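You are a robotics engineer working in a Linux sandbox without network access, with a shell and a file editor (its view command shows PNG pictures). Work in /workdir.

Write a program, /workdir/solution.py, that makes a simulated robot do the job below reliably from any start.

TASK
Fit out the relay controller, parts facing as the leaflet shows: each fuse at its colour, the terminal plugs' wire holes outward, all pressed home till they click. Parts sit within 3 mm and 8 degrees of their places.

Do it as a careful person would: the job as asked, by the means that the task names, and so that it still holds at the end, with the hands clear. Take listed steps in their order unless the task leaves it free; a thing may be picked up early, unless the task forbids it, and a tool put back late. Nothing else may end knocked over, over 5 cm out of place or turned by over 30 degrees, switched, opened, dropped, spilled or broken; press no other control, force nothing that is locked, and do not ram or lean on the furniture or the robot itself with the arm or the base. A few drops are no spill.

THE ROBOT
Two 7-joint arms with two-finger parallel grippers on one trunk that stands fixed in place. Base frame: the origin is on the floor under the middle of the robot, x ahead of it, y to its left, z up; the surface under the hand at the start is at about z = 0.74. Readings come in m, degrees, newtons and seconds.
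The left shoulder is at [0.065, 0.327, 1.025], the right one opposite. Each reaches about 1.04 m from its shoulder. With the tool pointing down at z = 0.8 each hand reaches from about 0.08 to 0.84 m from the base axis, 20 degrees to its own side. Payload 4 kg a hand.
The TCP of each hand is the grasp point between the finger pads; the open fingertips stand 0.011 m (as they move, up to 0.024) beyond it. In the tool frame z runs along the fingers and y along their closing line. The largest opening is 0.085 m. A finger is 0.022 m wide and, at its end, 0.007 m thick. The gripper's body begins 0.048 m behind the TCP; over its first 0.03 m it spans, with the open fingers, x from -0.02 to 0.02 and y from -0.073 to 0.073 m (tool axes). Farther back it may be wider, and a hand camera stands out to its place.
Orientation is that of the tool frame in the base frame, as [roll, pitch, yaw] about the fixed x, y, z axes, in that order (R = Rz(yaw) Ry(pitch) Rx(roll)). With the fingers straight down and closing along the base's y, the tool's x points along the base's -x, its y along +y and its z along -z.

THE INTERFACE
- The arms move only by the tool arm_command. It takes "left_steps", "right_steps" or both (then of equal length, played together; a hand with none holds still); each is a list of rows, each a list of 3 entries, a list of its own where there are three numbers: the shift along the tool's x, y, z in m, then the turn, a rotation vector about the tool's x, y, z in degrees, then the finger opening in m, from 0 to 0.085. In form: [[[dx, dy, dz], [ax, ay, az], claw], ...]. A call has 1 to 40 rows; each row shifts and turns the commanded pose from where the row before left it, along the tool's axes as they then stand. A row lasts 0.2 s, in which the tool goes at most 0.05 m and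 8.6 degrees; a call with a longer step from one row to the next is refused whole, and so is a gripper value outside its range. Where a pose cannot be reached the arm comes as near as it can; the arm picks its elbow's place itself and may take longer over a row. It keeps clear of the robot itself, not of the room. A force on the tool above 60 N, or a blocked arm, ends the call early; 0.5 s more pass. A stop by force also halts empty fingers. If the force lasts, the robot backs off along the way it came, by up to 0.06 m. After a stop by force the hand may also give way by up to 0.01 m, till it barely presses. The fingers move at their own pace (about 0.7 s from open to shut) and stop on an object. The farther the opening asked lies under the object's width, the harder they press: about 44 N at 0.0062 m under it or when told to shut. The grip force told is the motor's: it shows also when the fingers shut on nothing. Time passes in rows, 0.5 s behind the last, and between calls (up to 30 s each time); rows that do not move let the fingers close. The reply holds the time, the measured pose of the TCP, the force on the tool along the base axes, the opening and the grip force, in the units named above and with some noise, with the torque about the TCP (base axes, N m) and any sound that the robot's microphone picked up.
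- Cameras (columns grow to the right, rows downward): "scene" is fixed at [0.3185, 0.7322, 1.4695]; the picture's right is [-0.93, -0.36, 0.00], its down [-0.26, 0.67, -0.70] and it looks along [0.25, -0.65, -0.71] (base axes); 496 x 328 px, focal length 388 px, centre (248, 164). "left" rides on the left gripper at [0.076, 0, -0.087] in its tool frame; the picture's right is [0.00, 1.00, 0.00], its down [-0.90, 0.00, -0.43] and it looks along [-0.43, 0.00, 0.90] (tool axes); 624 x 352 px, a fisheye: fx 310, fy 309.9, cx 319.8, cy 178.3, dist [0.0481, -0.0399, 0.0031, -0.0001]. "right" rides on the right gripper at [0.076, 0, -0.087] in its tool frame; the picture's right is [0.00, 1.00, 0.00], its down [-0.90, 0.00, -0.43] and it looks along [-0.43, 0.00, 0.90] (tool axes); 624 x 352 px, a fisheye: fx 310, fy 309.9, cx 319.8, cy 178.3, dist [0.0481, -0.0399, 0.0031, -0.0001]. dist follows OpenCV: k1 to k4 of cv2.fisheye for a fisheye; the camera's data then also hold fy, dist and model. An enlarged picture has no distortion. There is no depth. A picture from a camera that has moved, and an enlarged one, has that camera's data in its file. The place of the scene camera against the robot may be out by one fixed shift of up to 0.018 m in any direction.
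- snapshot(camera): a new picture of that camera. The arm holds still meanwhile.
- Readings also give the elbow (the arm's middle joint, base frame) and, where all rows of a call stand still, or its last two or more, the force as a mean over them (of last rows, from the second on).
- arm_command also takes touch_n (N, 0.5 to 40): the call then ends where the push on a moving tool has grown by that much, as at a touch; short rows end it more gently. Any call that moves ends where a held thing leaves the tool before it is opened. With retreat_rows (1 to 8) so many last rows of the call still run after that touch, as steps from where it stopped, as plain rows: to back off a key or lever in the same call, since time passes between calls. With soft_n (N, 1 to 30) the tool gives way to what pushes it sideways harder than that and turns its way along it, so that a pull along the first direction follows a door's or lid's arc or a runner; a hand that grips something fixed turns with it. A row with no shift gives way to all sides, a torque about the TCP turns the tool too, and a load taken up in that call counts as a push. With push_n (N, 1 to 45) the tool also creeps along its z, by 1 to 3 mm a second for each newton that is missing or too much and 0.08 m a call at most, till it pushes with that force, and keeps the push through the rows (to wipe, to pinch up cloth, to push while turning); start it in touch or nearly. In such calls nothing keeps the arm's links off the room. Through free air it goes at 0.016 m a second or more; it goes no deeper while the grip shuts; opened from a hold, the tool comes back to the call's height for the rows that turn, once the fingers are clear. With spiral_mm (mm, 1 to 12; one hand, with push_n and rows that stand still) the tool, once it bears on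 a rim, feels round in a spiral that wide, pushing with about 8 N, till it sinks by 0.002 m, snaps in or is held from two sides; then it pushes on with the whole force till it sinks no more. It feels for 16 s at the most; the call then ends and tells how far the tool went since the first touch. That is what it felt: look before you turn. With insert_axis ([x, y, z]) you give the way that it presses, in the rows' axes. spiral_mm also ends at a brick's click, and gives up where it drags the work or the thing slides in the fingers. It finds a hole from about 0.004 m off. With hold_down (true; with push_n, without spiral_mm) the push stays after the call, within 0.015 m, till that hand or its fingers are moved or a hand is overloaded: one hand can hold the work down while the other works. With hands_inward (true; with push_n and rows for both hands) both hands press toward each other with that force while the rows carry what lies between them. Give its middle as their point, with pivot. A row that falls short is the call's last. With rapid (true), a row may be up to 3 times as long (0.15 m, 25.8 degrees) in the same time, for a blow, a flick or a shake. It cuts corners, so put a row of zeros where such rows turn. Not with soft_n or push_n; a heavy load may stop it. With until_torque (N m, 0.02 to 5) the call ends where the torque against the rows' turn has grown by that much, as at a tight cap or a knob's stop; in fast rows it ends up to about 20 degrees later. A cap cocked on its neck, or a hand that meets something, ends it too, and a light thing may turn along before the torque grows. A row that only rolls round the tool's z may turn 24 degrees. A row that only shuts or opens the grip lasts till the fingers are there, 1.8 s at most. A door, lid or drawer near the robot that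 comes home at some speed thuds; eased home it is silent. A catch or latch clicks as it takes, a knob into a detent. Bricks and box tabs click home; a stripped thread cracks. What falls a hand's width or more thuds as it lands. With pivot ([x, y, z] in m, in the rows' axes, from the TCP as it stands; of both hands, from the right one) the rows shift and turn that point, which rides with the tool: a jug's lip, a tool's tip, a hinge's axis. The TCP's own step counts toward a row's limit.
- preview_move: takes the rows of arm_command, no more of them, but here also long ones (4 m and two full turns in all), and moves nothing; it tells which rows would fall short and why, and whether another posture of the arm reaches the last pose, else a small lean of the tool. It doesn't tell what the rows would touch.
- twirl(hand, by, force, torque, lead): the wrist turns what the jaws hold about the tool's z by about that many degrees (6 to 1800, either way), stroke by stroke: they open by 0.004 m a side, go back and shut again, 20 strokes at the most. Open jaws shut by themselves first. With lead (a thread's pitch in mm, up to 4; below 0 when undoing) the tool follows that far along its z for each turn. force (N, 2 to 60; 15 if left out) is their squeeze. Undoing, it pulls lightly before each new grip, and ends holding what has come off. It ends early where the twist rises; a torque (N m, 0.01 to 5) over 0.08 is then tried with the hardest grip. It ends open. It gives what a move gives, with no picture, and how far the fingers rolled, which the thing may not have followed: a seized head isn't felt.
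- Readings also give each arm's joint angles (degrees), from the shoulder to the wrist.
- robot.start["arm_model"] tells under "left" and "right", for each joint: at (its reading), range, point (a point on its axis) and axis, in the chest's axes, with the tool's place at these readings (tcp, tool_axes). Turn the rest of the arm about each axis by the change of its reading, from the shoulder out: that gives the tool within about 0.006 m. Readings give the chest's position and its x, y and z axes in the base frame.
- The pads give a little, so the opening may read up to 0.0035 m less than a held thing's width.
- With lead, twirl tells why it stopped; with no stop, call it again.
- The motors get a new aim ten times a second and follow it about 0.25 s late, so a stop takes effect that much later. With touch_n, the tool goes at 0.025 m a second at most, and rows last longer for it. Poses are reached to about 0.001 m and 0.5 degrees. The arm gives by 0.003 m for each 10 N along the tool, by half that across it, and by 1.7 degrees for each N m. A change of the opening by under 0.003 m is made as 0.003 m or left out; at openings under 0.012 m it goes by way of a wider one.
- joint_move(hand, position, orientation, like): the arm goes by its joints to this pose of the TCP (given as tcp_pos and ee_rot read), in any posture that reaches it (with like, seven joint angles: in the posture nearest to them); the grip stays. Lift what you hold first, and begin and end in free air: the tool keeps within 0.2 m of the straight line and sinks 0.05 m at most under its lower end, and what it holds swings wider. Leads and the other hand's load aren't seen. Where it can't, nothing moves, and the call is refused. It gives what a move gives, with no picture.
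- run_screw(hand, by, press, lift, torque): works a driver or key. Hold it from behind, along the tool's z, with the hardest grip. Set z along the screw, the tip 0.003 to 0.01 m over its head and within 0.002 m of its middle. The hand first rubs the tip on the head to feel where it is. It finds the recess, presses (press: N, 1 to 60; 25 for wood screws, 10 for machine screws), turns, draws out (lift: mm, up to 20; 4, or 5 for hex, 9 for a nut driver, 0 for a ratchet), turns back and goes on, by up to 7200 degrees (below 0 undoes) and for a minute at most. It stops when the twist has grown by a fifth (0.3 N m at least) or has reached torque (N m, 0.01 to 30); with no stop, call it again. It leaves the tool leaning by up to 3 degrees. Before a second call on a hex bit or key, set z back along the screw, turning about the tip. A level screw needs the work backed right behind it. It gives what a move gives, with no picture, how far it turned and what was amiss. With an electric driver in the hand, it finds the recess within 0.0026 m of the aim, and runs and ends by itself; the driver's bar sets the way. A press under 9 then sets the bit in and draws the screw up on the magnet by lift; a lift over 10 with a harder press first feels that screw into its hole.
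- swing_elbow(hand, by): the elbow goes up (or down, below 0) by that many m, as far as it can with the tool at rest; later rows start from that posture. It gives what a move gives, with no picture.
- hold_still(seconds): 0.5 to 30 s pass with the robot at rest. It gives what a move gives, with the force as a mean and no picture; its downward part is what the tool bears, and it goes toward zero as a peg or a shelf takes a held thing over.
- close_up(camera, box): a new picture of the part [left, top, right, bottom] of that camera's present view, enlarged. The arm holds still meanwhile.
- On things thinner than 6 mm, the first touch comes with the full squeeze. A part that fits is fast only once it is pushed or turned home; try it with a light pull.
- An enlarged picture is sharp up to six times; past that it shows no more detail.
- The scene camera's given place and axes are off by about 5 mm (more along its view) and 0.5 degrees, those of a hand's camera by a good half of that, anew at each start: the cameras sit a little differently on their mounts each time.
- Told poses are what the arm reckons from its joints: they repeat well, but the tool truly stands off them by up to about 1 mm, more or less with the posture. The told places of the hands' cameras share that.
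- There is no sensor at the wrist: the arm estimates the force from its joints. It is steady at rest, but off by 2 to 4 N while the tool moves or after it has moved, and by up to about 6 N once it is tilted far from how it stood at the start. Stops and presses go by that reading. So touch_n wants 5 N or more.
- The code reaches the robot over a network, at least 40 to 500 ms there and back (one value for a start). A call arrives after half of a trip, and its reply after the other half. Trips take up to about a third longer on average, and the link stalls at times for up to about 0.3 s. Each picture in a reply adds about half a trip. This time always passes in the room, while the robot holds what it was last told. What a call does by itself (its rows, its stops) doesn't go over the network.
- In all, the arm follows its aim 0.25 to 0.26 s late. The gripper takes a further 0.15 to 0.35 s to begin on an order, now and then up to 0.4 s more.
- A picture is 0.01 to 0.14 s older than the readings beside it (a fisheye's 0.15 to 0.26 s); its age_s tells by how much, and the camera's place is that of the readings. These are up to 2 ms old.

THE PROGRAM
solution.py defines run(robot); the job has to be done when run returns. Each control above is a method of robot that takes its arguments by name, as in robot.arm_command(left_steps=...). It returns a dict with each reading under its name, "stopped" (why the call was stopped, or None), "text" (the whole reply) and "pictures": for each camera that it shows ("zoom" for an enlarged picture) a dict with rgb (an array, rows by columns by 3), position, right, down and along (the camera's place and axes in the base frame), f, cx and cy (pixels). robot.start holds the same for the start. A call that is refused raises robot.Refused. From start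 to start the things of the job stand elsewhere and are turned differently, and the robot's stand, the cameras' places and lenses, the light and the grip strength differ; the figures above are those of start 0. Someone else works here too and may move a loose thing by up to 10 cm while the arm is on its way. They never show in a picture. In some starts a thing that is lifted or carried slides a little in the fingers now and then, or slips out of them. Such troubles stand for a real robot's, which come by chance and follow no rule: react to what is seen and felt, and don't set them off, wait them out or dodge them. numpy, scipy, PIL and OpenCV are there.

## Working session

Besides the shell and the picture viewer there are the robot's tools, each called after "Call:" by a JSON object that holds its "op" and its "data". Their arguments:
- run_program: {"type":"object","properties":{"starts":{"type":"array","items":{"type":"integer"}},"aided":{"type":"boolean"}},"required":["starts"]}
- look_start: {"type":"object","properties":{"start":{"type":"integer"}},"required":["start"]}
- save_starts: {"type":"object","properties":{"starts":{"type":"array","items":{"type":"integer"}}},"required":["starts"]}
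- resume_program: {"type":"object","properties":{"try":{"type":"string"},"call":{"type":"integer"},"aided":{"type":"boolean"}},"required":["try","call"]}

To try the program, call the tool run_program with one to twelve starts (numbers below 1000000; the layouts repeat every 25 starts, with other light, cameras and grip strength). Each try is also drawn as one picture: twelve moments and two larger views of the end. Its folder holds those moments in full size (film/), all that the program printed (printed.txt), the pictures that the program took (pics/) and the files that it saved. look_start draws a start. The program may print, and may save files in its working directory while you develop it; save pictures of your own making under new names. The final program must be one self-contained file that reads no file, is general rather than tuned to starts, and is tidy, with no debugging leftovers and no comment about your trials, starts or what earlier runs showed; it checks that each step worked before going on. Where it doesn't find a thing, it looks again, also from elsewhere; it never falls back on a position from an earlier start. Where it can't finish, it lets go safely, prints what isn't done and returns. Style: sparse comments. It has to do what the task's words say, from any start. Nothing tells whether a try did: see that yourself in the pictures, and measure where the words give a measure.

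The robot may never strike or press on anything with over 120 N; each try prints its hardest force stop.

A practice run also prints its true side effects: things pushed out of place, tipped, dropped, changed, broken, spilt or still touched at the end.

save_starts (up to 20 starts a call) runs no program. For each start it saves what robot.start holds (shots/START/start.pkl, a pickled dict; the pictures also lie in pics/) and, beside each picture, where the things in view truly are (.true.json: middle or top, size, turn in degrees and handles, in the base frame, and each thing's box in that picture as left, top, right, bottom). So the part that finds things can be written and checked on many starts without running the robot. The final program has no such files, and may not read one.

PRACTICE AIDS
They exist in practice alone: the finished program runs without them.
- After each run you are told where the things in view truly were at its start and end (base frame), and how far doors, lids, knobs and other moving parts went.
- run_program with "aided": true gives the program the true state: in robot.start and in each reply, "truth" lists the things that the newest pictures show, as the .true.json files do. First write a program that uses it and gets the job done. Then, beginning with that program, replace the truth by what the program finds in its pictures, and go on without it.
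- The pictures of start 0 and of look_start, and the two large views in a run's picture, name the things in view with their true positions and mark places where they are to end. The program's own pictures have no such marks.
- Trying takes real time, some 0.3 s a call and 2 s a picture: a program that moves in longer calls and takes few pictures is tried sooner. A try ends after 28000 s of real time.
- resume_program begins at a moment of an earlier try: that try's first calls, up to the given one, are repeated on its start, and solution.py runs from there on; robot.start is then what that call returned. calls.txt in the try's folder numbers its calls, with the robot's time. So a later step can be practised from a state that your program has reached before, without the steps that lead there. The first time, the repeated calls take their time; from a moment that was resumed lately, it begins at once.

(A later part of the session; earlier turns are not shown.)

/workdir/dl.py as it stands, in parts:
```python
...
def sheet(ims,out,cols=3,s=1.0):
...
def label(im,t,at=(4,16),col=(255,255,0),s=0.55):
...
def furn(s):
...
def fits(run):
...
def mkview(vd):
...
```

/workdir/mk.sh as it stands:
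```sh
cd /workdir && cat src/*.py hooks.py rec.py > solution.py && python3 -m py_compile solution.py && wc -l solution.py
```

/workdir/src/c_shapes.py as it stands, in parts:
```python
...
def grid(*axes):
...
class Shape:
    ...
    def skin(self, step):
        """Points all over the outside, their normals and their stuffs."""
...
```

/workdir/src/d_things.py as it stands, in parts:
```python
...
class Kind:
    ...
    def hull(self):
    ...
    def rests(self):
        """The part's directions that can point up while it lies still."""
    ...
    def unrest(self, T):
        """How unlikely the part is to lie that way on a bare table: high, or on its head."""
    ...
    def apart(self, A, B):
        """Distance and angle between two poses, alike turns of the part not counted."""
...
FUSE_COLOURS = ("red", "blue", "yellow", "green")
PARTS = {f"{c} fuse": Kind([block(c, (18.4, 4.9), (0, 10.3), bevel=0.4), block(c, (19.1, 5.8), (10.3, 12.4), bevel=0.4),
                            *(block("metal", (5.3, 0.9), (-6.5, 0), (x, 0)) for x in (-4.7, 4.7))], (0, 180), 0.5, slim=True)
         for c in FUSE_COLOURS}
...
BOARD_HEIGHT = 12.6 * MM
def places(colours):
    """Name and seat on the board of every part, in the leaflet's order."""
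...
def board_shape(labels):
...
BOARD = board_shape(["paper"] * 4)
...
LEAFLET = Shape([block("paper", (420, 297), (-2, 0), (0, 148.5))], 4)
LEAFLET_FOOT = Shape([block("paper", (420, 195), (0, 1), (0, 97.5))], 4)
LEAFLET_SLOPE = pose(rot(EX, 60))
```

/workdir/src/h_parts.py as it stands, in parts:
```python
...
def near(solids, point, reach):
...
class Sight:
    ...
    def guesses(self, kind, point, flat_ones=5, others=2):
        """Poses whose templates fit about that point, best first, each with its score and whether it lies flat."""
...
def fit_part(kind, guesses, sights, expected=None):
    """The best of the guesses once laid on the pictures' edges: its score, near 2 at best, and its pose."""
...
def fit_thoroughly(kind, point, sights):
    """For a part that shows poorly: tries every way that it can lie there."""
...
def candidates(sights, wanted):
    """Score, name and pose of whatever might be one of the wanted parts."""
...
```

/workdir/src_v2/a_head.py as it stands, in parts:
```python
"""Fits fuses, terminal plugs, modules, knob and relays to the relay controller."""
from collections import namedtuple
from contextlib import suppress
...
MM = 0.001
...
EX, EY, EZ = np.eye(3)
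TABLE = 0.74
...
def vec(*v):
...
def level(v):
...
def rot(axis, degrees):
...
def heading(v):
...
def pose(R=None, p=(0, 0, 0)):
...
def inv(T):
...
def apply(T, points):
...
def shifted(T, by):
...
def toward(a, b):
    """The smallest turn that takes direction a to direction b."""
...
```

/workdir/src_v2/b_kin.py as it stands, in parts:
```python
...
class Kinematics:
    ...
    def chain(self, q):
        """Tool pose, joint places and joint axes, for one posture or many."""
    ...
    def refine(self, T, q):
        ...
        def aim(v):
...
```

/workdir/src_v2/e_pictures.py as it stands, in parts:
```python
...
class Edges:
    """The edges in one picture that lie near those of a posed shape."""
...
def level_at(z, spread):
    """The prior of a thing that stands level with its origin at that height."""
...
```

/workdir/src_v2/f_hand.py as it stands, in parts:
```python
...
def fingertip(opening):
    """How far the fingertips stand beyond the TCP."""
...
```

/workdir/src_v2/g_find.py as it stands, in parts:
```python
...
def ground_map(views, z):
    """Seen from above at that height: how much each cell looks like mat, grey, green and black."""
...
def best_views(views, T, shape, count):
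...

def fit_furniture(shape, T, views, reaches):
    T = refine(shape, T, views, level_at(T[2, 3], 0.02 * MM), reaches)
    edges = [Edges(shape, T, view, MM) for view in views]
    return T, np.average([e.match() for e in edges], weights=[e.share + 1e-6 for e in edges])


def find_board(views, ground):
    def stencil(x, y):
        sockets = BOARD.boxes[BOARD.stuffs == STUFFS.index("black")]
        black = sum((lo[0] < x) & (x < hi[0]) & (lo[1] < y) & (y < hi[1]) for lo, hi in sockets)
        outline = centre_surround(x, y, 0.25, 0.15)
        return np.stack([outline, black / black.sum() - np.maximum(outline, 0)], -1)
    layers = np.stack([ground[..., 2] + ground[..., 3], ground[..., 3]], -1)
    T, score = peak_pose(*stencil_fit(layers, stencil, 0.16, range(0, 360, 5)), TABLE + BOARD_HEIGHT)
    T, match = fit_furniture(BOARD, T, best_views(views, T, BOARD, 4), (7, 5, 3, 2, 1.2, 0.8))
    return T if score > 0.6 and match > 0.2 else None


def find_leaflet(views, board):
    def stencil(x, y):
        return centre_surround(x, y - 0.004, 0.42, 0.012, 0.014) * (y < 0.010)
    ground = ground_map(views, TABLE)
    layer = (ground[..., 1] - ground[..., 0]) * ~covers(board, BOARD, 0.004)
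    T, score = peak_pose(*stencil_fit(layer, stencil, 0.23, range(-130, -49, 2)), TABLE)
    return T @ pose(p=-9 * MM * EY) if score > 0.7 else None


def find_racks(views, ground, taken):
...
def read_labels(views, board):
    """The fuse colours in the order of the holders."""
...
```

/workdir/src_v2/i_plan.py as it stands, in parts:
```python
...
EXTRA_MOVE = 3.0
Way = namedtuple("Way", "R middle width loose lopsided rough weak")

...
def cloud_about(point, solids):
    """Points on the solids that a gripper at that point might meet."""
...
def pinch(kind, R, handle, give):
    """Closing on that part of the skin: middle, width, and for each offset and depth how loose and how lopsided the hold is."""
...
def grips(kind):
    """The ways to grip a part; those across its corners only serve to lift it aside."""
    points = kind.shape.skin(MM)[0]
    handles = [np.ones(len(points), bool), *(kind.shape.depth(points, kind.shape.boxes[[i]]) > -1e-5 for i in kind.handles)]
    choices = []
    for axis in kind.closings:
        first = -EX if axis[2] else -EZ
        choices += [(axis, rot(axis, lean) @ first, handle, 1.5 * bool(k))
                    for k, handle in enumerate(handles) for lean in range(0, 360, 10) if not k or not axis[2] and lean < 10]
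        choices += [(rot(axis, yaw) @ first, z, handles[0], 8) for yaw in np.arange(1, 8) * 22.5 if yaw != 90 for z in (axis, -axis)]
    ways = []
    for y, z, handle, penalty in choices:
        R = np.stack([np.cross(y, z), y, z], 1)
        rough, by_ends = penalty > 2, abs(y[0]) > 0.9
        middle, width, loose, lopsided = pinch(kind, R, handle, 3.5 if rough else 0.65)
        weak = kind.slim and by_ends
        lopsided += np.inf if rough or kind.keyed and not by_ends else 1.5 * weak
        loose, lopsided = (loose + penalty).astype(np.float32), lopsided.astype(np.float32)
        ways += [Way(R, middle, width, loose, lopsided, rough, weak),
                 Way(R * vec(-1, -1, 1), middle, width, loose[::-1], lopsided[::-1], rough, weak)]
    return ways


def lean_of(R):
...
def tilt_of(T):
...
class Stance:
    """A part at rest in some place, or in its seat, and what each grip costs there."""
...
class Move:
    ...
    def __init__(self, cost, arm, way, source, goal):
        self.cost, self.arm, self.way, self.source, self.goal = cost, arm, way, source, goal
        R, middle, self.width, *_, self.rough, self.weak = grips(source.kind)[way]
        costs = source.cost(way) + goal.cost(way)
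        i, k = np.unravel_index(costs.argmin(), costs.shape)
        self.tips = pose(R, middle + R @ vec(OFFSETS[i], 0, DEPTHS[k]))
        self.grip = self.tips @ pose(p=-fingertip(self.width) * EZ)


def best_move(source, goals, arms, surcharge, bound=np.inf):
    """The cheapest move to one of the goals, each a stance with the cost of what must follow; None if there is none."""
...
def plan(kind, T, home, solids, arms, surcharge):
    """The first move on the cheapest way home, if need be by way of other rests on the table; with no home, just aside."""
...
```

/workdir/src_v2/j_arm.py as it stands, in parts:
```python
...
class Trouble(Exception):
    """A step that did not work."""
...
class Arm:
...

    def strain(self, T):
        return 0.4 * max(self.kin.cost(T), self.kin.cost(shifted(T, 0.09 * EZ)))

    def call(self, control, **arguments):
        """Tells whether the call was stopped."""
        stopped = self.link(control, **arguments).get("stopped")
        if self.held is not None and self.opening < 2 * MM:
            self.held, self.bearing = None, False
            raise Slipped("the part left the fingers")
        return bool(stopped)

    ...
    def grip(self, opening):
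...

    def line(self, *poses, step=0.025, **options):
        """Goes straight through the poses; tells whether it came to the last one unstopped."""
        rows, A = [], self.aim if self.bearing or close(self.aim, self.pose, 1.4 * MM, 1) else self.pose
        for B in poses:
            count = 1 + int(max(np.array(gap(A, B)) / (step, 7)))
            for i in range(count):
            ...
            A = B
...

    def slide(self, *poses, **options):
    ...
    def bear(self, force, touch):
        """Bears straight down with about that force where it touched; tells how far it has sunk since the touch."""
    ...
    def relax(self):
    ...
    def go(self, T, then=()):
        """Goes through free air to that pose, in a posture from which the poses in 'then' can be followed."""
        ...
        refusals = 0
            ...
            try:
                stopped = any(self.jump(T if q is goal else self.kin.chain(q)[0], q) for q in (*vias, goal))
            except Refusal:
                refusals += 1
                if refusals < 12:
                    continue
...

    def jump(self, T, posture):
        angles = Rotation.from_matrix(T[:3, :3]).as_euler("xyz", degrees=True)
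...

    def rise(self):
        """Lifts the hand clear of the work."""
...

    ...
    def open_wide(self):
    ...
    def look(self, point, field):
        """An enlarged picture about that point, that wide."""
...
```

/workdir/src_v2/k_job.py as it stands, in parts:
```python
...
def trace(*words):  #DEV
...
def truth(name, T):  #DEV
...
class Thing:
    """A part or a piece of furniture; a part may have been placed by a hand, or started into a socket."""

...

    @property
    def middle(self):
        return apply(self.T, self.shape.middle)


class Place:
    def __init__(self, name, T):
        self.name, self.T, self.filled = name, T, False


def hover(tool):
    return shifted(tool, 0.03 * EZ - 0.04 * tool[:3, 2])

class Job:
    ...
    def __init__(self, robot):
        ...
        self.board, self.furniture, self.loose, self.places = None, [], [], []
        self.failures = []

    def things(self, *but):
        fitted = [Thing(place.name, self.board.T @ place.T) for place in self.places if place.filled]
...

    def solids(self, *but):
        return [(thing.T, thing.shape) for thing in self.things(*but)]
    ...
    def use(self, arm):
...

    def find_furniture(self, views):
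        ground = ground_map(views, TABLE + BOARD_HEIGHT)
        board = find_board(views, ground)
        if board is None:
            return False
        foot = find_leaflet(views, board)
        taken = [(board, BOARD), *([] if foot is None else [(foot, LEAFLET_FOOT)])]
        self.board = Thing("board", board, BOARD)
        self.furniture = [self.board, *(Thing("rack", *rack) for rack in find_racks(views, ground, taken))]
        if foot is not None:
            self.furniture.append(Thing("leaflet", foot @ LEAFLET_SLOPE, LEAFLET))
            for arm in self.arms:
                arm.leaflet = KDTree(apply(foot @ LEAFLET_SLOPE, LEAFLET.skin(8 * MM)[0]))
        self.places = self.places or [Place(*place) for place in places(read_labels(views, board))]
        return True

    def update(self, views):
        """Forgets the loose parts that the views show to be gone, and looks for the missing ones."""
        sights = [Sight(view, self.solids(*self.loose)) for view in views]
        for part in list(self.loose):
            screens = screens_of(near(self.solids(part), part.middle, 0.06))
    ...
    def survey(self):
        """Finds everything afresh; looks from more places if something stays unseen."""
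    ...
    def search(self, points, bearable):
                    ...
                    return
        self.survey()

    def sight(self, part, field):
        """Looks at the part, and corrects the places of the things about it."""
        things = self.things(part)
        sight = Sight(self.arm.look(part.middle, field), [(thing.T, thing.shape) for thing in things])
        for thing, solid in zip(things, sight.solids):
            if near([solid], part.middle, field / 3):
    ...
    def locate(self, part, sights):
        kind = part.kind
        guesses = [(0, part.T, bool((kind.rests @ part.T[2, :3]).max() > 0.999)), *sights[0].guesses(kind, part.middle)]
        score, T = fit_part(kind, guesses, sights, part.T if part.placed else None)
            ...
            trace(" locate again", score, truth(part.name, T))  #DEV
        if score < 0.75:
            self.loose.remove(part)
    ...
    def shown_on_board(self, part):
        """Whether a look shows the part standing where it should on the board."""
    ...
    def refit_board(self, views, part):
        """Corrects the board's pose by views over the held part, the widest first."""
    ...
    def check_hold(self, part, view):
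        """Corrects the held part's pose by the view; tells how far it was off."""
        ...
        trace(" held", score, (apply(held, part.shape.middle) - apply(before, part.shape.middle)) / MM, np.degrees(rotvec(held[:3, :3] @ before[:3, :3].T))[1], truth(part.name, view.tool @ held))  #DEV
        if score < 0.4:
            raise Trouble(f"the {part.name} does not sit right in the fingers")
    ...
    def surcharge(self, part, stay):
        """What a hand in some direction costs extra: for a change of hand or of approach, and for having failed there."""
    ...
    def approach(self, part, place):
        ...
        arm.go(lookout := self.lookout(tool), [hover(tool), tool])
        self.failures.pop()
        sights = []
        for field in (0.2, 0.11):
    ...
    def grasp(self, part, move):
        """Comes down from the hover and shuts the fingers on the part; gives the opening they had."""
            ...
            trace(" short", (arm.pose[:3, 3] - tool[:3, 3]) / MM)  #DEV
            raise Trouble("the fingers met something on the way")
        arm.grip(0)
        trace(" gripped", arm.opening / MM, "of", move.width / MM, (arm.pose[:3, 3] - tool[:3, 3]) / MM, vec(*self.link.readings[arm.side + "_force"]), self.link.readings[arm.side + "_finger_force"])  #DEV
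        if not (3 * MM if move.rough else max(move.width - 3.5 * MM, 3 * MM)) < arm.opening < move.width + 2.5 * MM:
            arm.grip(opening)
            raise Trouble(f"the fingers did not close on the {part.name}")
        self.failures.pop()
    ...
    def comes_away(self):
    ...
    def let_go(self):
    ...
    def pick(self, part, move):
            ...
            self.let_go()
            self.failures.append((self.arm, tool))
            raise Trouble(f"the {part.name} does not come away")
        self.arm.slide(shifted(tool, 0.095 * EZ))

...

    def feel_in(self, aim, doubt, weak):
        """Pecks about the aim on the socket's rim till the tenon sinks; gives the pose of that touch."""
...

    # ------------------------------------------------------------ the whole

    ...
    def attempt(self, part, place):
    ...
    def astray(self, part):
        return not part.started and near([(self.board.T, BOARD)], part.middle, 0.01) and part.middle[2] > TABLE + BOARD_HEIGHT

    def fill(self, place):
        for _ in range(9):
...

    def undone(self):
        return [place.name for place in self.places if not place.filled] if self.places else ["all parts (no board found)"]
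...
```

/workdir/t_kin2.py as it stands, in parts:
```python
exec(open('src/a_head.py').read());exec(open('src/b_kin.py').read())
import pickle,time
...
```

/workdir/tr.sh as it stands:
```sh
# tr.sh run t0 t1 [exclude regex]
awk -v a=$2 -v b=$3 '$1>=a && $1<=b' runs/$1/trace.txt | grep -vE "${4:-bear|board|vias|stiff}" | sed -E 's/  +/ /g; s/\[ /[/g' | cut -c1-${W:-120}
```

```bash
cd /workdir && python3 - <<'E'
s=open('src/k_job.py').read()
def rep(a,b,cnt=1):
    global s
    assert s.count(a)>=1,a
    s=s.replace(a,b,cnt)
def cut(a,b,new):
    global s
    i=s.index(a); j=s.index(b,i); s=s[:i]+new+s[j:]
rep('''class Place:
    def __init__(self, name, T):
        self.name, self.T, self.filled = name, T, False
''','''class Place:
    def __init__(self, name, seat):
        self.name, self.T, self.filled = name, pose(p=vec(*seat) * MM), False
''')
rep('''        return apply(self.T, self.shape.middle)
''','''        return apply(self.T, self.shape.middle)

    @property
    def flat(self):
        return bool((self.kind.rests @ self.T[2, :3]).max() > 0.999)
''')
rep('''        self.failures = []
''','''        self.failures, self.removals = [], Counter()
''')
cut('    def things(self','    def solids(','''    def fitted(self):
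        return [Thing(place.name, self.board.T @ place.T) for place in self.places if place.filled]

    def things(self, *but):
        return [thing for thing in self.furniture + self.fitted() + self.loose if thing not in but]

''')
cut('    def find_furniture(','    def update(','''    def find_furniture(self, views):
        ground = ground_map(views, TABLE + BOARD_HEIGHT)
        T = None
        if self.board:
            T = fit_board(self.board.T, views, [(place.T, PARTS[place.name].shape.cores) for place in self.places if place.filled])
        if T is None and (T := find_board(views, ground)) is None:
            return False
        if not self.board:
            labels = read_labels(views, T)
            self.board, self.places = Thing("board", T, board_shape(labels)), [Place(*place) for place in places(labels)]
        self.board.T, foot = T, find_leaflet(views, T)
        taken = [(T, BOARD), *([] if foot is None else [(foot, LEAFLET_FOOT)])]
        self.furniture = [self.board, *(Thing("rack", *rack) for rack in find_racks(views, ground, taken))]
        if foot is not None:
            self.furniture.append(Thing("leaflet", foot @ LEAFLET_SLOPE, LEAFLET))
            for arm in self.arms:
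                arm.leaflet = KDTree(apply(foot @ LEAFLET_SLOPE, LEAFLET.skin(8 * MM)[0]))
        return True

''')
cut('''        guesses = [(0, part.T, bool(''','''        if score < 0.75:''','''        guesses = [(0, part.T, part.flat), *sights[0].guesses(kind, part.middle)]
        score, T = fit_part(kind, guesses, sights, part.T if part.placed else None)
        trace(" locate", score, *kind.apart(T, part.T) * vec(1000, 1), truth(part.name, T))  #DEV
        if score < 1.05:
            others = [fit_thoroughly(kind, apply(T, kind.shape.middle), sights)]
            others += [(s, P) for s, _, P in candidates(sights[:1], [part.name]) if s > 0.9] if score < 0.95 else []
            score, T = max([(score + 0.05, T), *others], key=lambda other: other[0])
            trace(" locate again", score, truth(part.name, T))  #DEV
''')
rep("if score < 0.75:","if score < 0.78:")
rep("        if score < 0.4:","        if score < 0.55:")
cut('''        arm.grip(0)
''','''        self.failures.pop()
        held =''','''        if move.gentle:
            arm.pinch(move.width)
        else:
            arm.grip(0)
        trace(" gripped", arm.opening / MM, "of", move.width / MM, (arm.pose[:3, 3] - tool[:3, 3]) / MM, vec(*self.link.readings[arm.side + "_force"]), arm.squeeze)  #DEV
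        least = 3 * MM if move.rough else max(move.width - 3.5 * MM, 3 * MM)
        if arm.squeeze < 2 or not least < arm.opening < move.width + 2.5 * MM:
            arm.grip(opening)
            raise Trouble(f"the fingers did not close on the {part.name}")
''')
rep('''            raise Trouble("the fingers met something on the way")
''','''            raise Trouble("the fingers met something on the way")
        if move.gentle:
            arm.line(shifted(arm.pose, -4 * MM * EZ), step=1.5 * MM, touch_n=6)
            arm.bear(3, arm.pose)
            arm.line(shifted(arm.pose, (0.7 * MM + fingertip(move.width) - fingertip(opening)) * EZ))
''')
rep('''            self.failures.append((self.arm, tool))
            raise Trouble(f"the {part.name} does not come away")''','''            self.failures.append((self.arm, tool))
            part.tries += 3
            raise Trouble(f"the {part.name} does not come away")''')
cut('    def feel_in(','    # ------------------------------------------------------------ the whole','''    def feel_in(self, aim, doubt):
        """Pecks about the aim on the socket's rim till the tenon sinks in; gives the pose of that touch and the rim's height."""
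        arm, clicks, across = self.arm, self.link.clicks, level(aim[:3, 1])
        axes = np.array([np.cross(across, EZ), across, EZ])
        spots = grid(np.arange(-28, 29), np.arange(-14, 15)) * 0.25 * MM
        sight = axes @ aim[:3, :3] @ (arm.mount - arm.held)[:3, 3]
        unexplored, rims, rim, way_up = np.ones(spots.shape[:2]), [], RIM, []
        for _ in range(14):
            # A part that sits higher in the fingers than it looked also sits nearer to the camera.
            centre = 0.7 * np.clip(rim - RIM, -3 * MM, 3 * MM) * sight[:2] / sight[2]
            belief = unexplored * (1 + (((spots - centre) / (doubt, 0.7 * MM)) ** 2).sum(-1) / 4) ** -3
            spot = spots.reshape(-1, 2)[ndimage.uniform_filter(belief, 7).argmax()] @ axes[:2]
            arm.slide(*way_up, shifted(aim, spot + (max(rims, default=MM) + 2.5 * MM) * EZ), step=0.01)
            arm.line(shifted(aim, spot - 0.015 * EZ), step=1.5 * MM, touch_n=6)
            touch = arm.pose
            touch[2, 3] -= arm.bear(5, touch)
            for force in (12, 16, 20, 24):
                sunk = arm.bear(force, touch)
                off = axes @ (arm.pose - aim)[:3, 3]
                trace("  peck", force, off / MM, sunk / MM)  #DEV
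                if self.link.clicks > clicks or sunk > 1.2 * MM and rim - off[2] > 2.5 * MM:
                    return touch, rim
                if sunk < 0.4 * MM and (rim - off[2] < MM or force > 16):
                    break
            unexplored *= 1 - 0.85 * np.exp(-(np.linalg.norm(spots - off[:2], axis=-1) / MM) ** 4)
            rims.append(off[2])
            rim, way_up = np.percentile(rims, 70), [shifted(touch, 2.5 * MM * EZ)]
            if sunk > 1.2 * MM or abs(off[2]) > 5 * MM and len(rims) > 2:
                break
        raise Trouble("the part does not enter its socket")

    def push(self, touch, clicks, weak=False):
        """Bears down ever harder till there is a click; tells whether there was."""
        for force in (17, 21) if weak else (20, 25, 30, 36):
            if self.link.clicks == clicks and touch[2, 3] - self.arm.pose[2, 3] < 12 * MM:
                self.arm.bear(force, touch)
        self.arm.relax()
        trace(" PUSHED", self.link.clicks - clicks, (touch - self.arm.pose)[2, 3] / MM)  #DEV
        return self.link.clicks > clicks

    def insert(self, part, move, place):
        """Sets the held part into its socket and pushes; one that does not click is left standing there to be taken anew."""
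        arm, entry, clicks = self.arm, part.kind.entry, self.link.clicks
        on_board = inv(self.board.T) @ move.goal.T

        def tool(height):
            return shifted(self.board.T @ on_board @ inv(arm.held), height * EZ)
        arm.go(tool(0.08), [tool(0)])
        views, slid = [], 0
        for up, field in ((0.035, 0.18), (0.005, 0.12)):
            if views:
                arm.slide(tool(0.05), tool(entry + 0.012))
            views.append(arm.look(apply(self.board.T, on_board[:3, 3] + up * EZ), field))
            slid += self.check_hold(part, views[-1])
            self.refit_board(views, part)
        touch, rim = self.feel_in(tool(entry), min(0.8 * MM + slid / 4, 2 * MM))
        home = self.board.T @ on_board
        if self.push(touch, clicks, move.weak):
            self.finish(part, place, home)
            return
        self.check_hold(part, arm.look(home[:3, 3] + 0.01 * EZ, 0.09))
        height = (arm.pose @ arm.held - home)[2, 3] - rim
        trace(" started", height / MM, tilt_of(arm.pose @ arm.held))  #DEV
        if height > entry - 2 * MM or tilt_of(arm.pose @ arm.held) > 10:
            raise Trouble(f"the {part.name} does not stand in its socket")
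        part.T, part.started = shifted(home, max(height, 3 * MM) * EZ), place
        self.let_go()

    def press(self, part, place):
        """Takes a part that stands in its socket anew, squarely, and pushes it home; if it stays loose, draws it out."""
        part.started, clicks = None, self.link.clicks
        cloud, height = cloud_about(part.middle, self.solids(part)), (part.T - self.board.T @ place.T)[2, 3]
        seat = Stance(part.kind, shifted(part.T, -height * EZ), cloud, True)
        move = best_move(Stance(part.kind, part.T, cloud, True), [(seat, 0)], self.arms, self.surcharge(part, False))
        if move is None:
            raise Trouble(f"no way to press the {part.name}")
        arm, tool = self.use(move.arm), part.T @ move.grip
        trace(part.name, "press", arm.side, f"lean {lean_of(tool):.0f} w {move.width / MM:.0f} cost {move.cost:.1f}")  #DEV
        arm.open_wide()
        arm.go(shifted(hover(tool), 0.03 * EZ), [tool])
        arm.slide(hover(tool))
        if not self.shown_on_board(part):
            raise Trouble(f"the {part.name} does not stand in its socket")
        self.grasp(part, move)
        if not self.push(arm.pose, clicks):
            stand = arm.pose
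            if self.comes_away():
                raise Trouble(f"the {part.name} does not click")
            arm.line(stand, step=3 * MM)
        self.finish(part, place, shifted(part.T, -height * EZ))

    def finish(self, part, place, home):
        part.T = home
        self.let_go()
        if not self.shown_on_board(part):
            raise Trouble(f"the {part.name} does not show in its socket")
        trace(" HOME", part.name)  #DEV
        place.filled = True
        self.loose.remove(part)

''')
cut('    def fill(','    def undone(','''    def clear_board(self, place):
        """Takes off the board what lies on it and is not wanted yet."""
        while strays := [part for part in self.loose if part.name != place.name and self.astray(part)
                         and part.tries < 4 and self.removals[part.name] < 4]:
            self.removals[strays[0].name] += 1
            self.attempt(strays[0], None)

    def fill(self, place):
        for _ in range(14):
            mine = [part for part in self.loose if part.name == place.name and part.started in (None, place) and part.tries < 9]
            if place.filled or not mine:
                return
            part = min(mine, key=lambda p: (not p.started, p.tries // 5, not self.astray(p), not p.placed,
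                                            -round(p.T[2, 2]), p.middle[0]))
            self.attempt(part, None if self.astray(part) and not part.flat else place)

''')
rep('''            self.survey()
            for place in self.places:
                self.fill(place)
''','''            self.survey()
            self.removals.clear()
            for place in self.places:
                if not place.filled:
                    self.clear_board(place)
                    self.fill(place)
''')
rep('''        return not part.started and near([(self.board.T, BOARD)], part.middle, 0.01) and part.middle[2] > TABLE + BOARD_HEIGHT''',
'''        on_board = bool(near([(self.board.T, BOARD)], part.middle, 0.01)) and part.middle[2] > TABLE + BOARD_HEIGHT
        return on_board and not part.started''')
rep('''def hover(tool):''','''# Where the tool stands against its aim when a tenon bears on a socket's rim.
RIM = -0.7 * MM


def hover(tool):''')
open('src/k_job.py','w').write(s)

s=open('src/a_head.py').read()
rep("import namedtuple","import Counter, namedtuple")
open('src/a_head.py','w').write(s)

s=open('src/g_find.py').read()
cut('def fit_furniture(','def find_board(','''def fit_furniture(shape, T, views, reaches, screens=()):
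    T = refine(shape, T, views, level_at(T[2, 3], 0.02 * MM), reaches, screens)
    edges = [Edges(shape, T, view, MM, screens) for view in views]
    return T, np.average([e.match() for e in edges], weights=[e.share + 1e-6 for e in edges])


def fit_board(T, views, fitted=()):
    """The board's pose near T, or None; what is fitted is given as poses on the board with their boxes."""
    screens = [(T @ P, boxes) for P, boxes in fitted]
    T, match = fit_furniture(BOARD, T, best_views(views, T, BOARD, 4), (7, 5, 3, 2, 1.2, 0.8), screens)
    trace("board match", match)  #DEV
    return T if match > 0.2 else None


''')
cut('    T, match = fit_furniture(BOARD, T, best_views(views, T, BOARD, 4), (7, 5, 3, 2, 1.2, 0.8))\n','\n\ndef find_leaflet','''    return fit_board(T, views) if score > 0.6 else None
''')
open('src/g_find.py','w').write(s)

s=open('src/i_plan.py').read()
rep('"R middle width loose lopsided rough weak"','"R middle width loose lopsided rough weak gentle"')
rep('''    """The ways to grip a part; those across its corners only serve to lift it aside."""''','''    """The ways to grip a part; those across its corners or on its blades are rough and only serve to lift it aside."""''')
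rep('''        choices += [(axis, rot(axis, lean) @ first, handle, 1.5 * bool(k))''','''        choices += [(axis, rot(axis, lean) @ first, handle, 1.5 * bool(k) + 6 * kind.slim * axis[2])''')
cut('''        ways += [Way(R, middle''','''    return ways''','''        manner = rough, weak, kind.slim and abs(y[2]) > 0.3
        ways += [Way(R, middle, width, loose, lopsided, *manner),
                 Way(R * vec(-1, -1, 1), middle, width, loose[::-1], lopsided[::-1], *manner)]
''')
rep("*_, self.rough, self.weak =","*_, self.rough, self.weak, self.gentle =")
open('src/i_plan.py','w').write(s)

s=open('src/j_arm.py').read()
rep('''    def strain(self, T):''','''    @property
    def squeeze(self):
        return self.link.readings[self.side + "_finger_force"]

    def strain(self, T):''')
rep("if self.held is not None and self.opening < 2 * MM:","if self.held is not None and (self.opening < 2 * MM or self.squeeze < 1):")
rep('''    def line(self, *poses''','''    def pinch(self, width):
        """Shuts the fingers by steps till they just hold."""
        for opening in np.arange(width + MM, 11 * MM, -3 * MM):
            if self.squeeze < 2.5:
                self.grip(opening)

    def line(self, *poses''')
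rep('''                stopped = any(self.jump(T if q is goal else self.kin.chain(q)[0], q) for q in (*vias, goal))''','''                stopped = any(self.jump(q) for q in vias) or self.jump(goal, T)''')
rep("if refusals < 12:","if refusals < 4:")
cut('    def jump(','    def rise(','''    def jump(self, posture, T=None, halvings=2):
        """Moves the joints to that posture, by halves if the robot will not do it in one; tells whether it was stopped."""
        T = self.kin.chain(posture)[0] if T is None else T
        angles = Rotation.from_matrix(T[:3, :3]).as_euler("xyz", degrees=True)
        try:
            self.aim = T
            return self.call("joint_move", hand=self.side, position=T[:3, 3].tolist(), orientation=angles.tolist(),
                             like=posture.tolist())
        except Refusal:
            if not halvings:
                raise
        return self.jump((self.joints + posture) / 2, None, halvings - 1) or self.jump(posture, T, halvings - 1)

''')
open('src/j_arm.py','w').write(s)
E
grep -n "hooks\|def _hooks\|_hooks(" rec.py | head; cat t17.py | head -30
```

```text
25:    _hooks('fits.pkl'); _run(_Rec(robot))
exec(open('/workdir/t14.py').read().split("if __name__")[0])
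def trace(*w): print('    ',*[np.round(x,2) if isinstance(x,(float,np.ndarray)) else x for x in w])
def mkview(vd):
    p=dict(vd['pic']); p['rgb']=cv2.imread(p['file'])[:,:,::-1].copy()
    b=vd['screens'][0][1]
    v=View(p,vd['shift'],vd['gain'],vd['tool'],2*b[0,0,1]); v.truth=vd['truth']; return v
if __name__=='__main__':
  for run in ('013_start1','013_start3'):
    F=pickle.load(open(f'runs/{run}/fits.pkl','rb'))
    for f in F:
        if f['name']!='plug' or f['what']!='locate' or 'new' not in f: continue
        S=[Sight(mkview(v),solids_of(f['things'])) for v in f['views'][:1]]
        print(run,f['t'],end=''); T=plug_facing(f['new'],S); print('flip' if gap(T,f['new'])[1]>90 else '',end='')
```

```bash
cd /workdir && cat > t28.py <<'E'
exec(open('/workdir/dl.py').read())
trace=lambda *a:None
class Fake:
    def __init__(s,st): s.start=st
D=survey(28); job=Job(Fake(D['start'])); F=furn(28); B=F[0][0]
P=[Place(*p) for p in places(FUSE_COLOURS)]
rng=np.random.default_rng(int(sys.argv[1]))
for idx,n in eval(sys.argv[2]):
    pl=P[idx]; k=PARTS[pl.name]; solids=F+[(B@p.T,PARTS[p.name].shape) for p in P[:idx]]
    res=[]; t0=time.time()
    while len(res)<n:
        up=k.rests[rng.integers(1,len(k.rests))]
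        if k.unrest(pose(toward(up,EZ)))>0.07: continue
        R=rot(EZ,rng.uniform(0,360))@toward(up,EZ); c=apply(B,vec(rng.uniform(-.12,.12),rng.uniform(-.07,.07),0))
        T=pose(R,c-vec(*(R@k.shape.middle)[:2],(k.hull@R[2]).min()-1e-4))
        if sunk(apply(T,k.shape.skin(2*MM)[0]),solids).max()>0: continue
        m=plan(k,T,B@pl.T,solids,job.arms,lambda *a:0)
        res.append('N' if m is None else 'G' if m.gentle else 'R' if m.rough else 'S' if m.goal.seat else 't')
        if m is None: print('   none',pl.name,np.round(apply(inv(B),c)[:2]*1000),round(heading((inv(B)@T)[:3,0])),np.round(up,1))
    print(idx,pl.name,''.join(sorted(res)),round((time.time()-t0)/n,1),flush=True)
E
(python3 t28.py 1 "[(2,40),(6,25)]" > a.txt 2>&1 & python3 t28.py 2 "[(10,12),(11,20),(14,25)]" > b.txt 2>&1; wait); cat a.txt b.txt
```

```text
   none yellow fuse [-43.   6.] 168 [0. 1. 0.]
2 yellow fuse GGGGGGGGGGGGGGGGGGGGGGGGNSSSSStttttttttt 0.9
6 plug RSSSSSttttttttttttttttttt 0.6
10 radio module SSSttttttttt 1.4
11 knob RRRRSStttttttttttttt 2.2
14 relay SSSSSSSSSSSSSSSSttttttttt 1.4
```

```bash
cd /workdir && bash mk.sh
```

```text
2144 solution.py
```

Call:
{"op": "run_program", "data": {"starts": [2,7], "aided": true}}

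```text
start 2: the program ran to its end; ended at 1179 s after 663 calls; force stops 0; side effects: none; picture: runs/032_start2/film.png
truly, at the start (base frame, m): red fuse middle [0.58, 0.131, 0.754], turned -90.0 degrees; blue fuse middle [0.562, 0.27, 0.742], turned 98.0 degrees; yellow fuse middle [0.543, 0.109, 0.742], turned 34.0 degrees; green fuse middle [0.58, 0.179, 0.754], turned -90.0 degrees; green terminal plug middle [0.56, 0.326, 0.746], turned -165.0 degrees; green terminal plug middle [0.347, 0.091, 0.746], turned 36.0 degrees; green terminal plug middle [0.505, 0.131, 0.756], turned -90.0 degrees; green terminal plug middle [0.429, 0.042, 0.746], turned 124.0 degrees; blue display module middle [0.416, -0.069, 0.749], turned -55.0 degrees; purple control module middle [0.7, -0.206, 0.749], turned 110.0 degrees; red radio module middle [0.668, -0.373, 0.754], turned 27.0 degrees; white knob middle [0.389, -0.166, 0.748], turned -31.0 degrees; orange relay middle [0.725, 0.266, 0.75], turned -137.0 degrees; orange relay middle [0.734, 0.198, 0.75], turned 104.0 degrees; orange relay middle [0.713, 0.125, 0.75], turned 175.0 degrees; orange relay middle [0.712, -0.039, 0.75], turned 109.0 degrees
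truly, at the end (base frame, m): red fuse middle [0.55, -0.022, 0.764], turned -90.0 degrees; blue fuse middle [0.55, -0.063, 0.764], turned -90.0 degrees; yellow fuse middle [0.55, -0.104, 0.764], turned -90.0 degrees; green fuse middle [0.55, -0.145, 0.764], turned -90.0 degrees; green terminal plug middle [0.506, -0.145, 0.766], turned -90.0 degrees; green terminal plug middle [0.506, -0.063, 0.766], turned -90.0 degrees; green terminal plug middle [0.506, -0.022, 0.766], turned -89.0 degrees; green terminal plug middle [0.506, -0.104, 0.766], turned -89.0 degrees; blue display module middle [0.606, -0.206, 0.764], turned -90.0 degrees; purple control module middle [0.558, -0.206, 0.764], turned -90.0 degrees; red radio module middle [0.51, -0.188, 0.769], turned -90.0 degrees; white knob middle [0.51, -0.228, 0.77], turned -105.0 degrees; orange relay middle [0.598, -0.104, 0.775], turned -90.0 degrees; orange relay middle [0.598, -0.145, 0.775], turned 90.0 degrees; orange relay middle [0.598, -0.064, 0.775], turned -90.0 degrees; orange relay middle [0.598, -0.022, 0.775], turned 90.0 degrees
All parts are fitted.

start 7: the program ran to its end; ended at 1565 s after 870 calls; force stops 0; side effects: none; picture: runs/032_start7/film.png
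truly, at the start (base frame, m): red fuse middle [0.489, 0.03, 0.742], turned -15.0 degrees; blue fuse middle [0.671, 0.199, 0.742], turned -115.0 degrees; yellow fuse middle [0.645, 0.032, 0.743], turned -120.0 degrees; green fuse middle [0.63, 0.179, 0.754], turned -90.0 degrees; green terminal plug middle [0.49, 0.242, 0.746], turned 171.0 degrees; green terminal plug middle [0.379, 0.052, 0.746], turned 81.0 degrees; green terminal plug middle [0.431, 0.068, 0.746], turned -164.0 degrees; green terminal plug middle [0.713, 0.031, 0.746], turned 2.0 degrees; blue display module middle [0.605, -0.259, 0.752], turned 2.0 degrees; purple control module middle [0.479, -0.326, 0.749], turned -14.0 degrees; red radio module middle [0.707, -0.378, 0.754], turned -113.0 degrees; white knob middle [0.52, -0.43, 0.748], turned 118.0 degrees; orange relay middle [0.723, 0.265, 0.765], turned -92.0 degrees; orange relay middle [0.721, 0.217, 0.765], turned -92.0 degrees; orange relay middle [0.72, 0.169, 0.765], turned -92.0 degrees; orange relay middle [0.728, -0.041, 0.75], turned 111.0 degrees
truly, at the end (base frame, m): red fuse middle [0.6, -0.022, 0.764], turned 90.0 degrees; blue fuse middle [0.6, -0.063, 0.765], turned 90.0 degrees; yellow fuse middle [0.6, -0.104, 0.764], turned -90.0 degrees; green fuse middle [0.6, -0.145, 0.764], turned -90.0 degrees; green terminal plug middle [0.555, -0.104, 0.766], turned -90.0 degrees; green terminal plug middle [0.556, -0.022, 0.766], turned -90.0 degrees; green terminal plug middle [0.555, -0.063, 0.766], turned -90.0 degrees; green terminal plug middle [0.556, -0.145, 0.766], turned -90.0 degrees; blue display module middle [0.656, -0.206, 0.764], turned -90.0 degrees; purple control module middle [0.608, -0.206, 0.764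], turned -90.0 degrees; red radio module middle [0.56, -0.188, 0.769], turned -90.0 degrees; white knob middle [0.56, -0.228, 0.77], turned 7.0 degrees; orange relay middle [0.648, -0.104, 0.775], turned -90.0 degrees; orange relay middle [0.648, -0.063, 0.775], turned -90.0 degrees; orange relay middle [0.648, -0.022, 0.775], turned -90.0 degrees; orange relay middle [0.648, -0.145, 0.775], turned 90.0 degrees
All parts are fitted.
```

```bash
cd /workdir; for r in 032_start2 032_start7; do echo $r; grep -c peck runs/$r/trace.txt; grep -E "TROUBLE|NO WAY|REFUSED|SURVEY|other plan|gone|again|started" runs/$r/trace.txt | cut -c1-140; done
```

```text
032_start2
31
  48.9 SURVEY 6 16 missing []
 148.9  other plan (0.010860364771348632, 90.73148762996983)
032_start7
71
  53.5 SURVEY 6 16 missing []
 282.8 TROUBLE Trouble the fingers did not close on the yellow fuse
 336.4 TROUBLE Trouble the fingers did not close on the yellow fuse
 374.4 TROUBLE Trouble the fingers did not close on the yellow fuse
1418.0  other plan (0.009821844273840927, 94.80817856321504)
```

View /workdir/runs/032_start7/film.png

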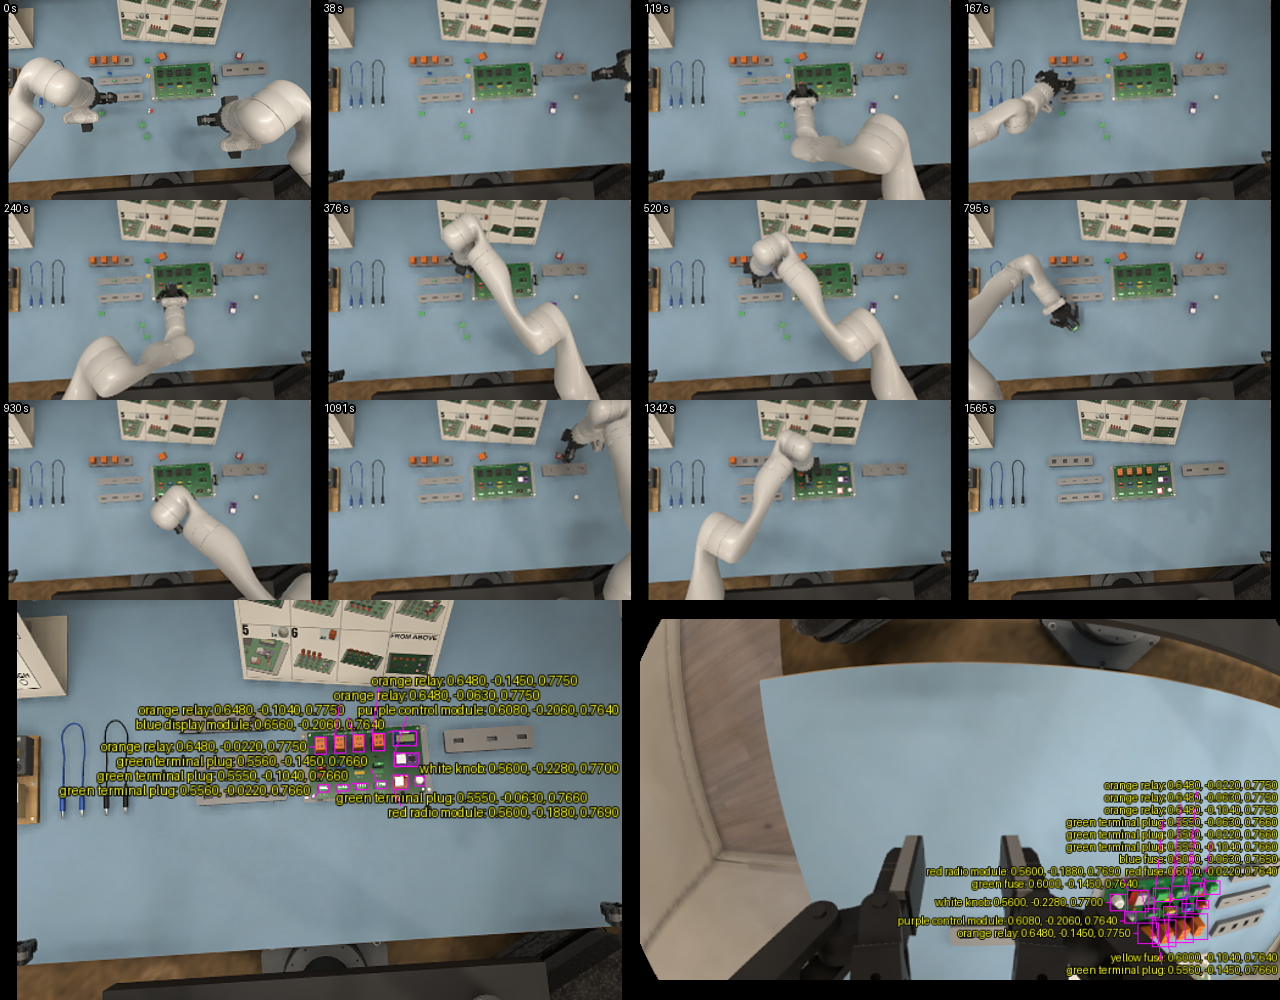

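```bash
cd /workdir && bash tr.sh 032_start7 255 520 "bear|board|heard|vias" | cut -c1-150; ls v | tr '\n' ' '; ls runs/032_start7/film
```

```text
 266.1 locate 1.56 3.08 1.27 err [-1.3 0.6 -0.4] tilt 87/92 yaw 60/-120.0
 271.5 locate 1.53 0.24 0.29 err [-1.1 0.5 -0.4] tilt 88/92 yaw 60/-120.0
 281.3 gripped 0.0 of 19.1 [-0.59 -0.51 0.17] [0. -1. 4.1] 21.0
 282.8 TROUBLE Trouble the fingers did not close on the yellow fuse
 295.6 search []
 304.3 yellow fuse -> table 87 right [0.64 0.03 0.74] tilt 88 lean 2>3 w 19 cost 13.2
 320.3 locate 1.47 1.5 0.92 err [-0.6 -0.9 0.6] tilt 88/87 yaw 61/-119.0
 325.3 locate 1.46 0.73 0.6 err [0.1 -1. 0.5] tilt 87/87 yaw -120/-119.0
 335.1 gripped 0.0 of 19.1 [0.2 -0.02 0.65] [1.4 2.6 2. ] 21.0
 336.4 TROUBLE Trouble the fingers did not close on the yellow fuse
 343.2 search []
 343.2 yellow fuse -> table 87 right [0.65 0.03 0.74] tilt 87 lean 3>3 w 19 cost 12.7
 358.0 locate 1.54 0.49 3.03 err [0.5 0.3 0.6] tilt 87/87 yaw 63/-117.0
 363.1 locate 1.5 0.47 0.35 err [0.5 -0.2 0.6] tilt 88/87 yaw 64/-117.0
 373.1 gripped 0.0 of 19.1 [0.06 0.5 0.48] [3.4 0.5 0. ] 20.9
 374.4 TROUBLE Trouble the fingers did not close on the yellow fuse
 389.9 search []
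 398.9 yellow fuse -> table 87 left [0.65 0.03 0.74] tilt 88 lean 2>3 w 19 cost 13.9
 405.7 locate 1.48 1.08 1.65 err [0.6 -0.7 0.6] tilt 87/87 yaw 65/-115.0
 410.8 locate 1.55 0.69 0.25 err [0. -0.3 0.6] tilt 87/87 yaw 65/-115.0
 420.7 gripped 19.2 of 19.1 [-0.44 0.1 -0.23] [0.3 -0.6 2.3] 30.8
 434.3 (stiff fit 1.23 0.28 0.01 )
 434.3 held 1.35 [0.03 0.18 0.92] -0.0 err [-0.7 1.9 -0.8] tilt 87/87 yaw -150/30.0
 440.1 down [-0.3 -0.43 -0.99]
 451.4 yellow fuse -> seat right [0.42 -0.16 0.74] tilt 87 lean 67>20 w 19 cost 6.6
 457.4 locate 1.73 0.43 0.13 err [-0.7 0.3 0.6] tilt 88/87 yaw -150/30.0
 461.1 locate 1.77 0.06 0.05 err [-0.8 0.4 0.6] tilt 88/87 yaw 30/30.0
 469.1 gripped 18.8 of 19.1 [-0.64 0.61 0.15] [0.9 0.7 0.1] 30.4
 483.7 (stiff fit 1.1 0.11 0.01 )
 483.7 held 1.16 [-0.78 -0.14 0.23] 0.01 err [-0.8 -0.3 -0.6] tilt 0/1 yaw 90/-90.0
 487.5 held 1.32 [-0.06 0.01 0.01] 0.0 err [-0.6 -0.3 -0.5] tilt 0/1 yaw 90/-90.0
 493.7 peck 12 [0.76 -0.46 -1.98] 0.7
 495.0 peck 16 [0.76 -0.26 -3.28] 2.0
 498.5 PUSHED 1 5.4
 503.2 shown 0.22683737 0.66 0.85 err [0.3 -0.5 -0. ] tilt 0/0 yaw 90/-90.0
 503.2 HOME yellow fuse
 504.4 green fuse -> seat right [0.63 0.18 0.75] tilt 0 lean 20>20 w 6 cost 1.8
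 513.8 locate 1.43 1.09 1.2 err [1. -0.8 0.4] tilt 0/0 yaw 88/-90.0
 517.6 locate 1.44 0.21 0.32 err [0.8 -0.9 0.5] tilt 0/0 yaw 89/-90.0
a.png b.png c.png control.png display.png fuse.png held.png knob.png m0.png m12.png m16.png m20.png m24.png m4.png m8.png o0.png o1.png pl.png plug.png rack_fuse.png rack_mod.png rack_plug.png rack_relay.png radio.png relay.png s.png 00_0s.png
01_38s.png
02_119s.png
03_167s.png
04_240s.png
05_376s.png
06_520s.png
07_795s.png
08_930s.png
09_1091s.png
10_1342s.png
11_1565s.png
```

```bash
cd /workdir && ls runs/003_start0/pics | head -40 | tr '\n' ' '; python3 - <<'E'
exec(open('/workdir/dl.py').read())
F=[f for f in fits('032_start7') if f['what']=='shown']
ims=[mkview(F[-1]['view']).rgb]
print(ims[0].shape)
cv2.imwrite('v/a.png',ims[0][:,:,::-1])
fs=sorted(glob.glob('runs/003_start0/pics/*zoom*.png'))[:12]
sheet([label(cv2.resize(cv2.imread(f)[:,:,::-1],(300,200)),os.path.basename(f)) for f in fs],'v/s.png',4)
E
```

```text
000_left.json 000_left.png 000_right.json 000_right.png 000_scene.json 000_scene.png 002_right.json 002_right.png 003_zoom.json 003_zoom.png 004_zoom.json 004_zoom.png 005_zoom.json 005_zoom.png 007_right.json 007_right.png 008_zoom.json 008_zoom.png 009_zoom.json 009_zoom.png 011_zoom.json 011_zoom.png 012_zoom.json 012_zoom.png (624, 624, 3)
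```

View /workdir/v/s.png

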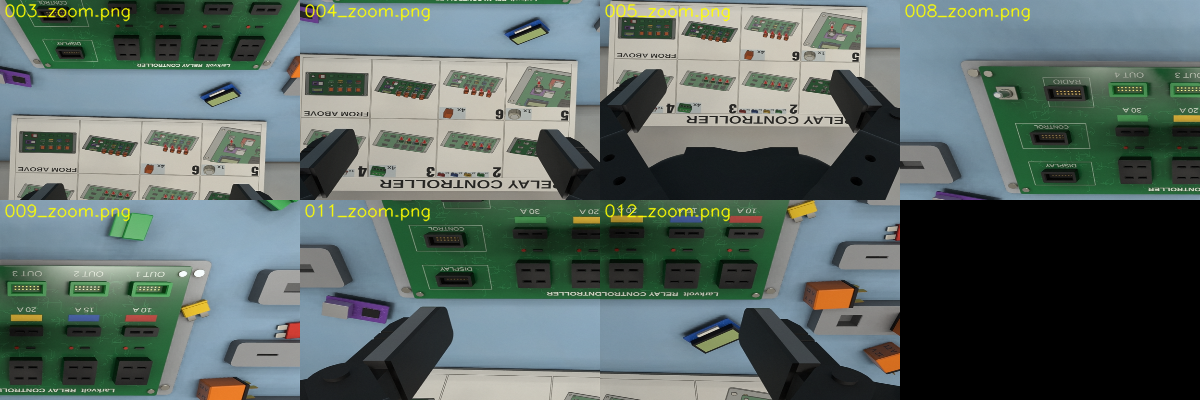

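```bash
cd /workdir && ls runs/004_start0/pics/*.png runs/005_start0/pics/*.png | wc -l; python3 - <<'E'
exec(open('/workdir/dl.py').read())
fs=sorted(glob.glob('runs/004_start0/pics/*zoom*.png'))[:8]+sorted(glob.glob('runs/005_start0/pics/*zoom*.png'))[:3]
sheet([label(cv2.resize(cv2.imread(f)[:,:,::-1],(300,200)),f[5:8]+os.path.basename(f)) for f in fs]+[cv2.resize(cv2.imread('v/a.png')[:,:,::-1],(200,200))],'v/s.png',4)
E
```

```text
98
```

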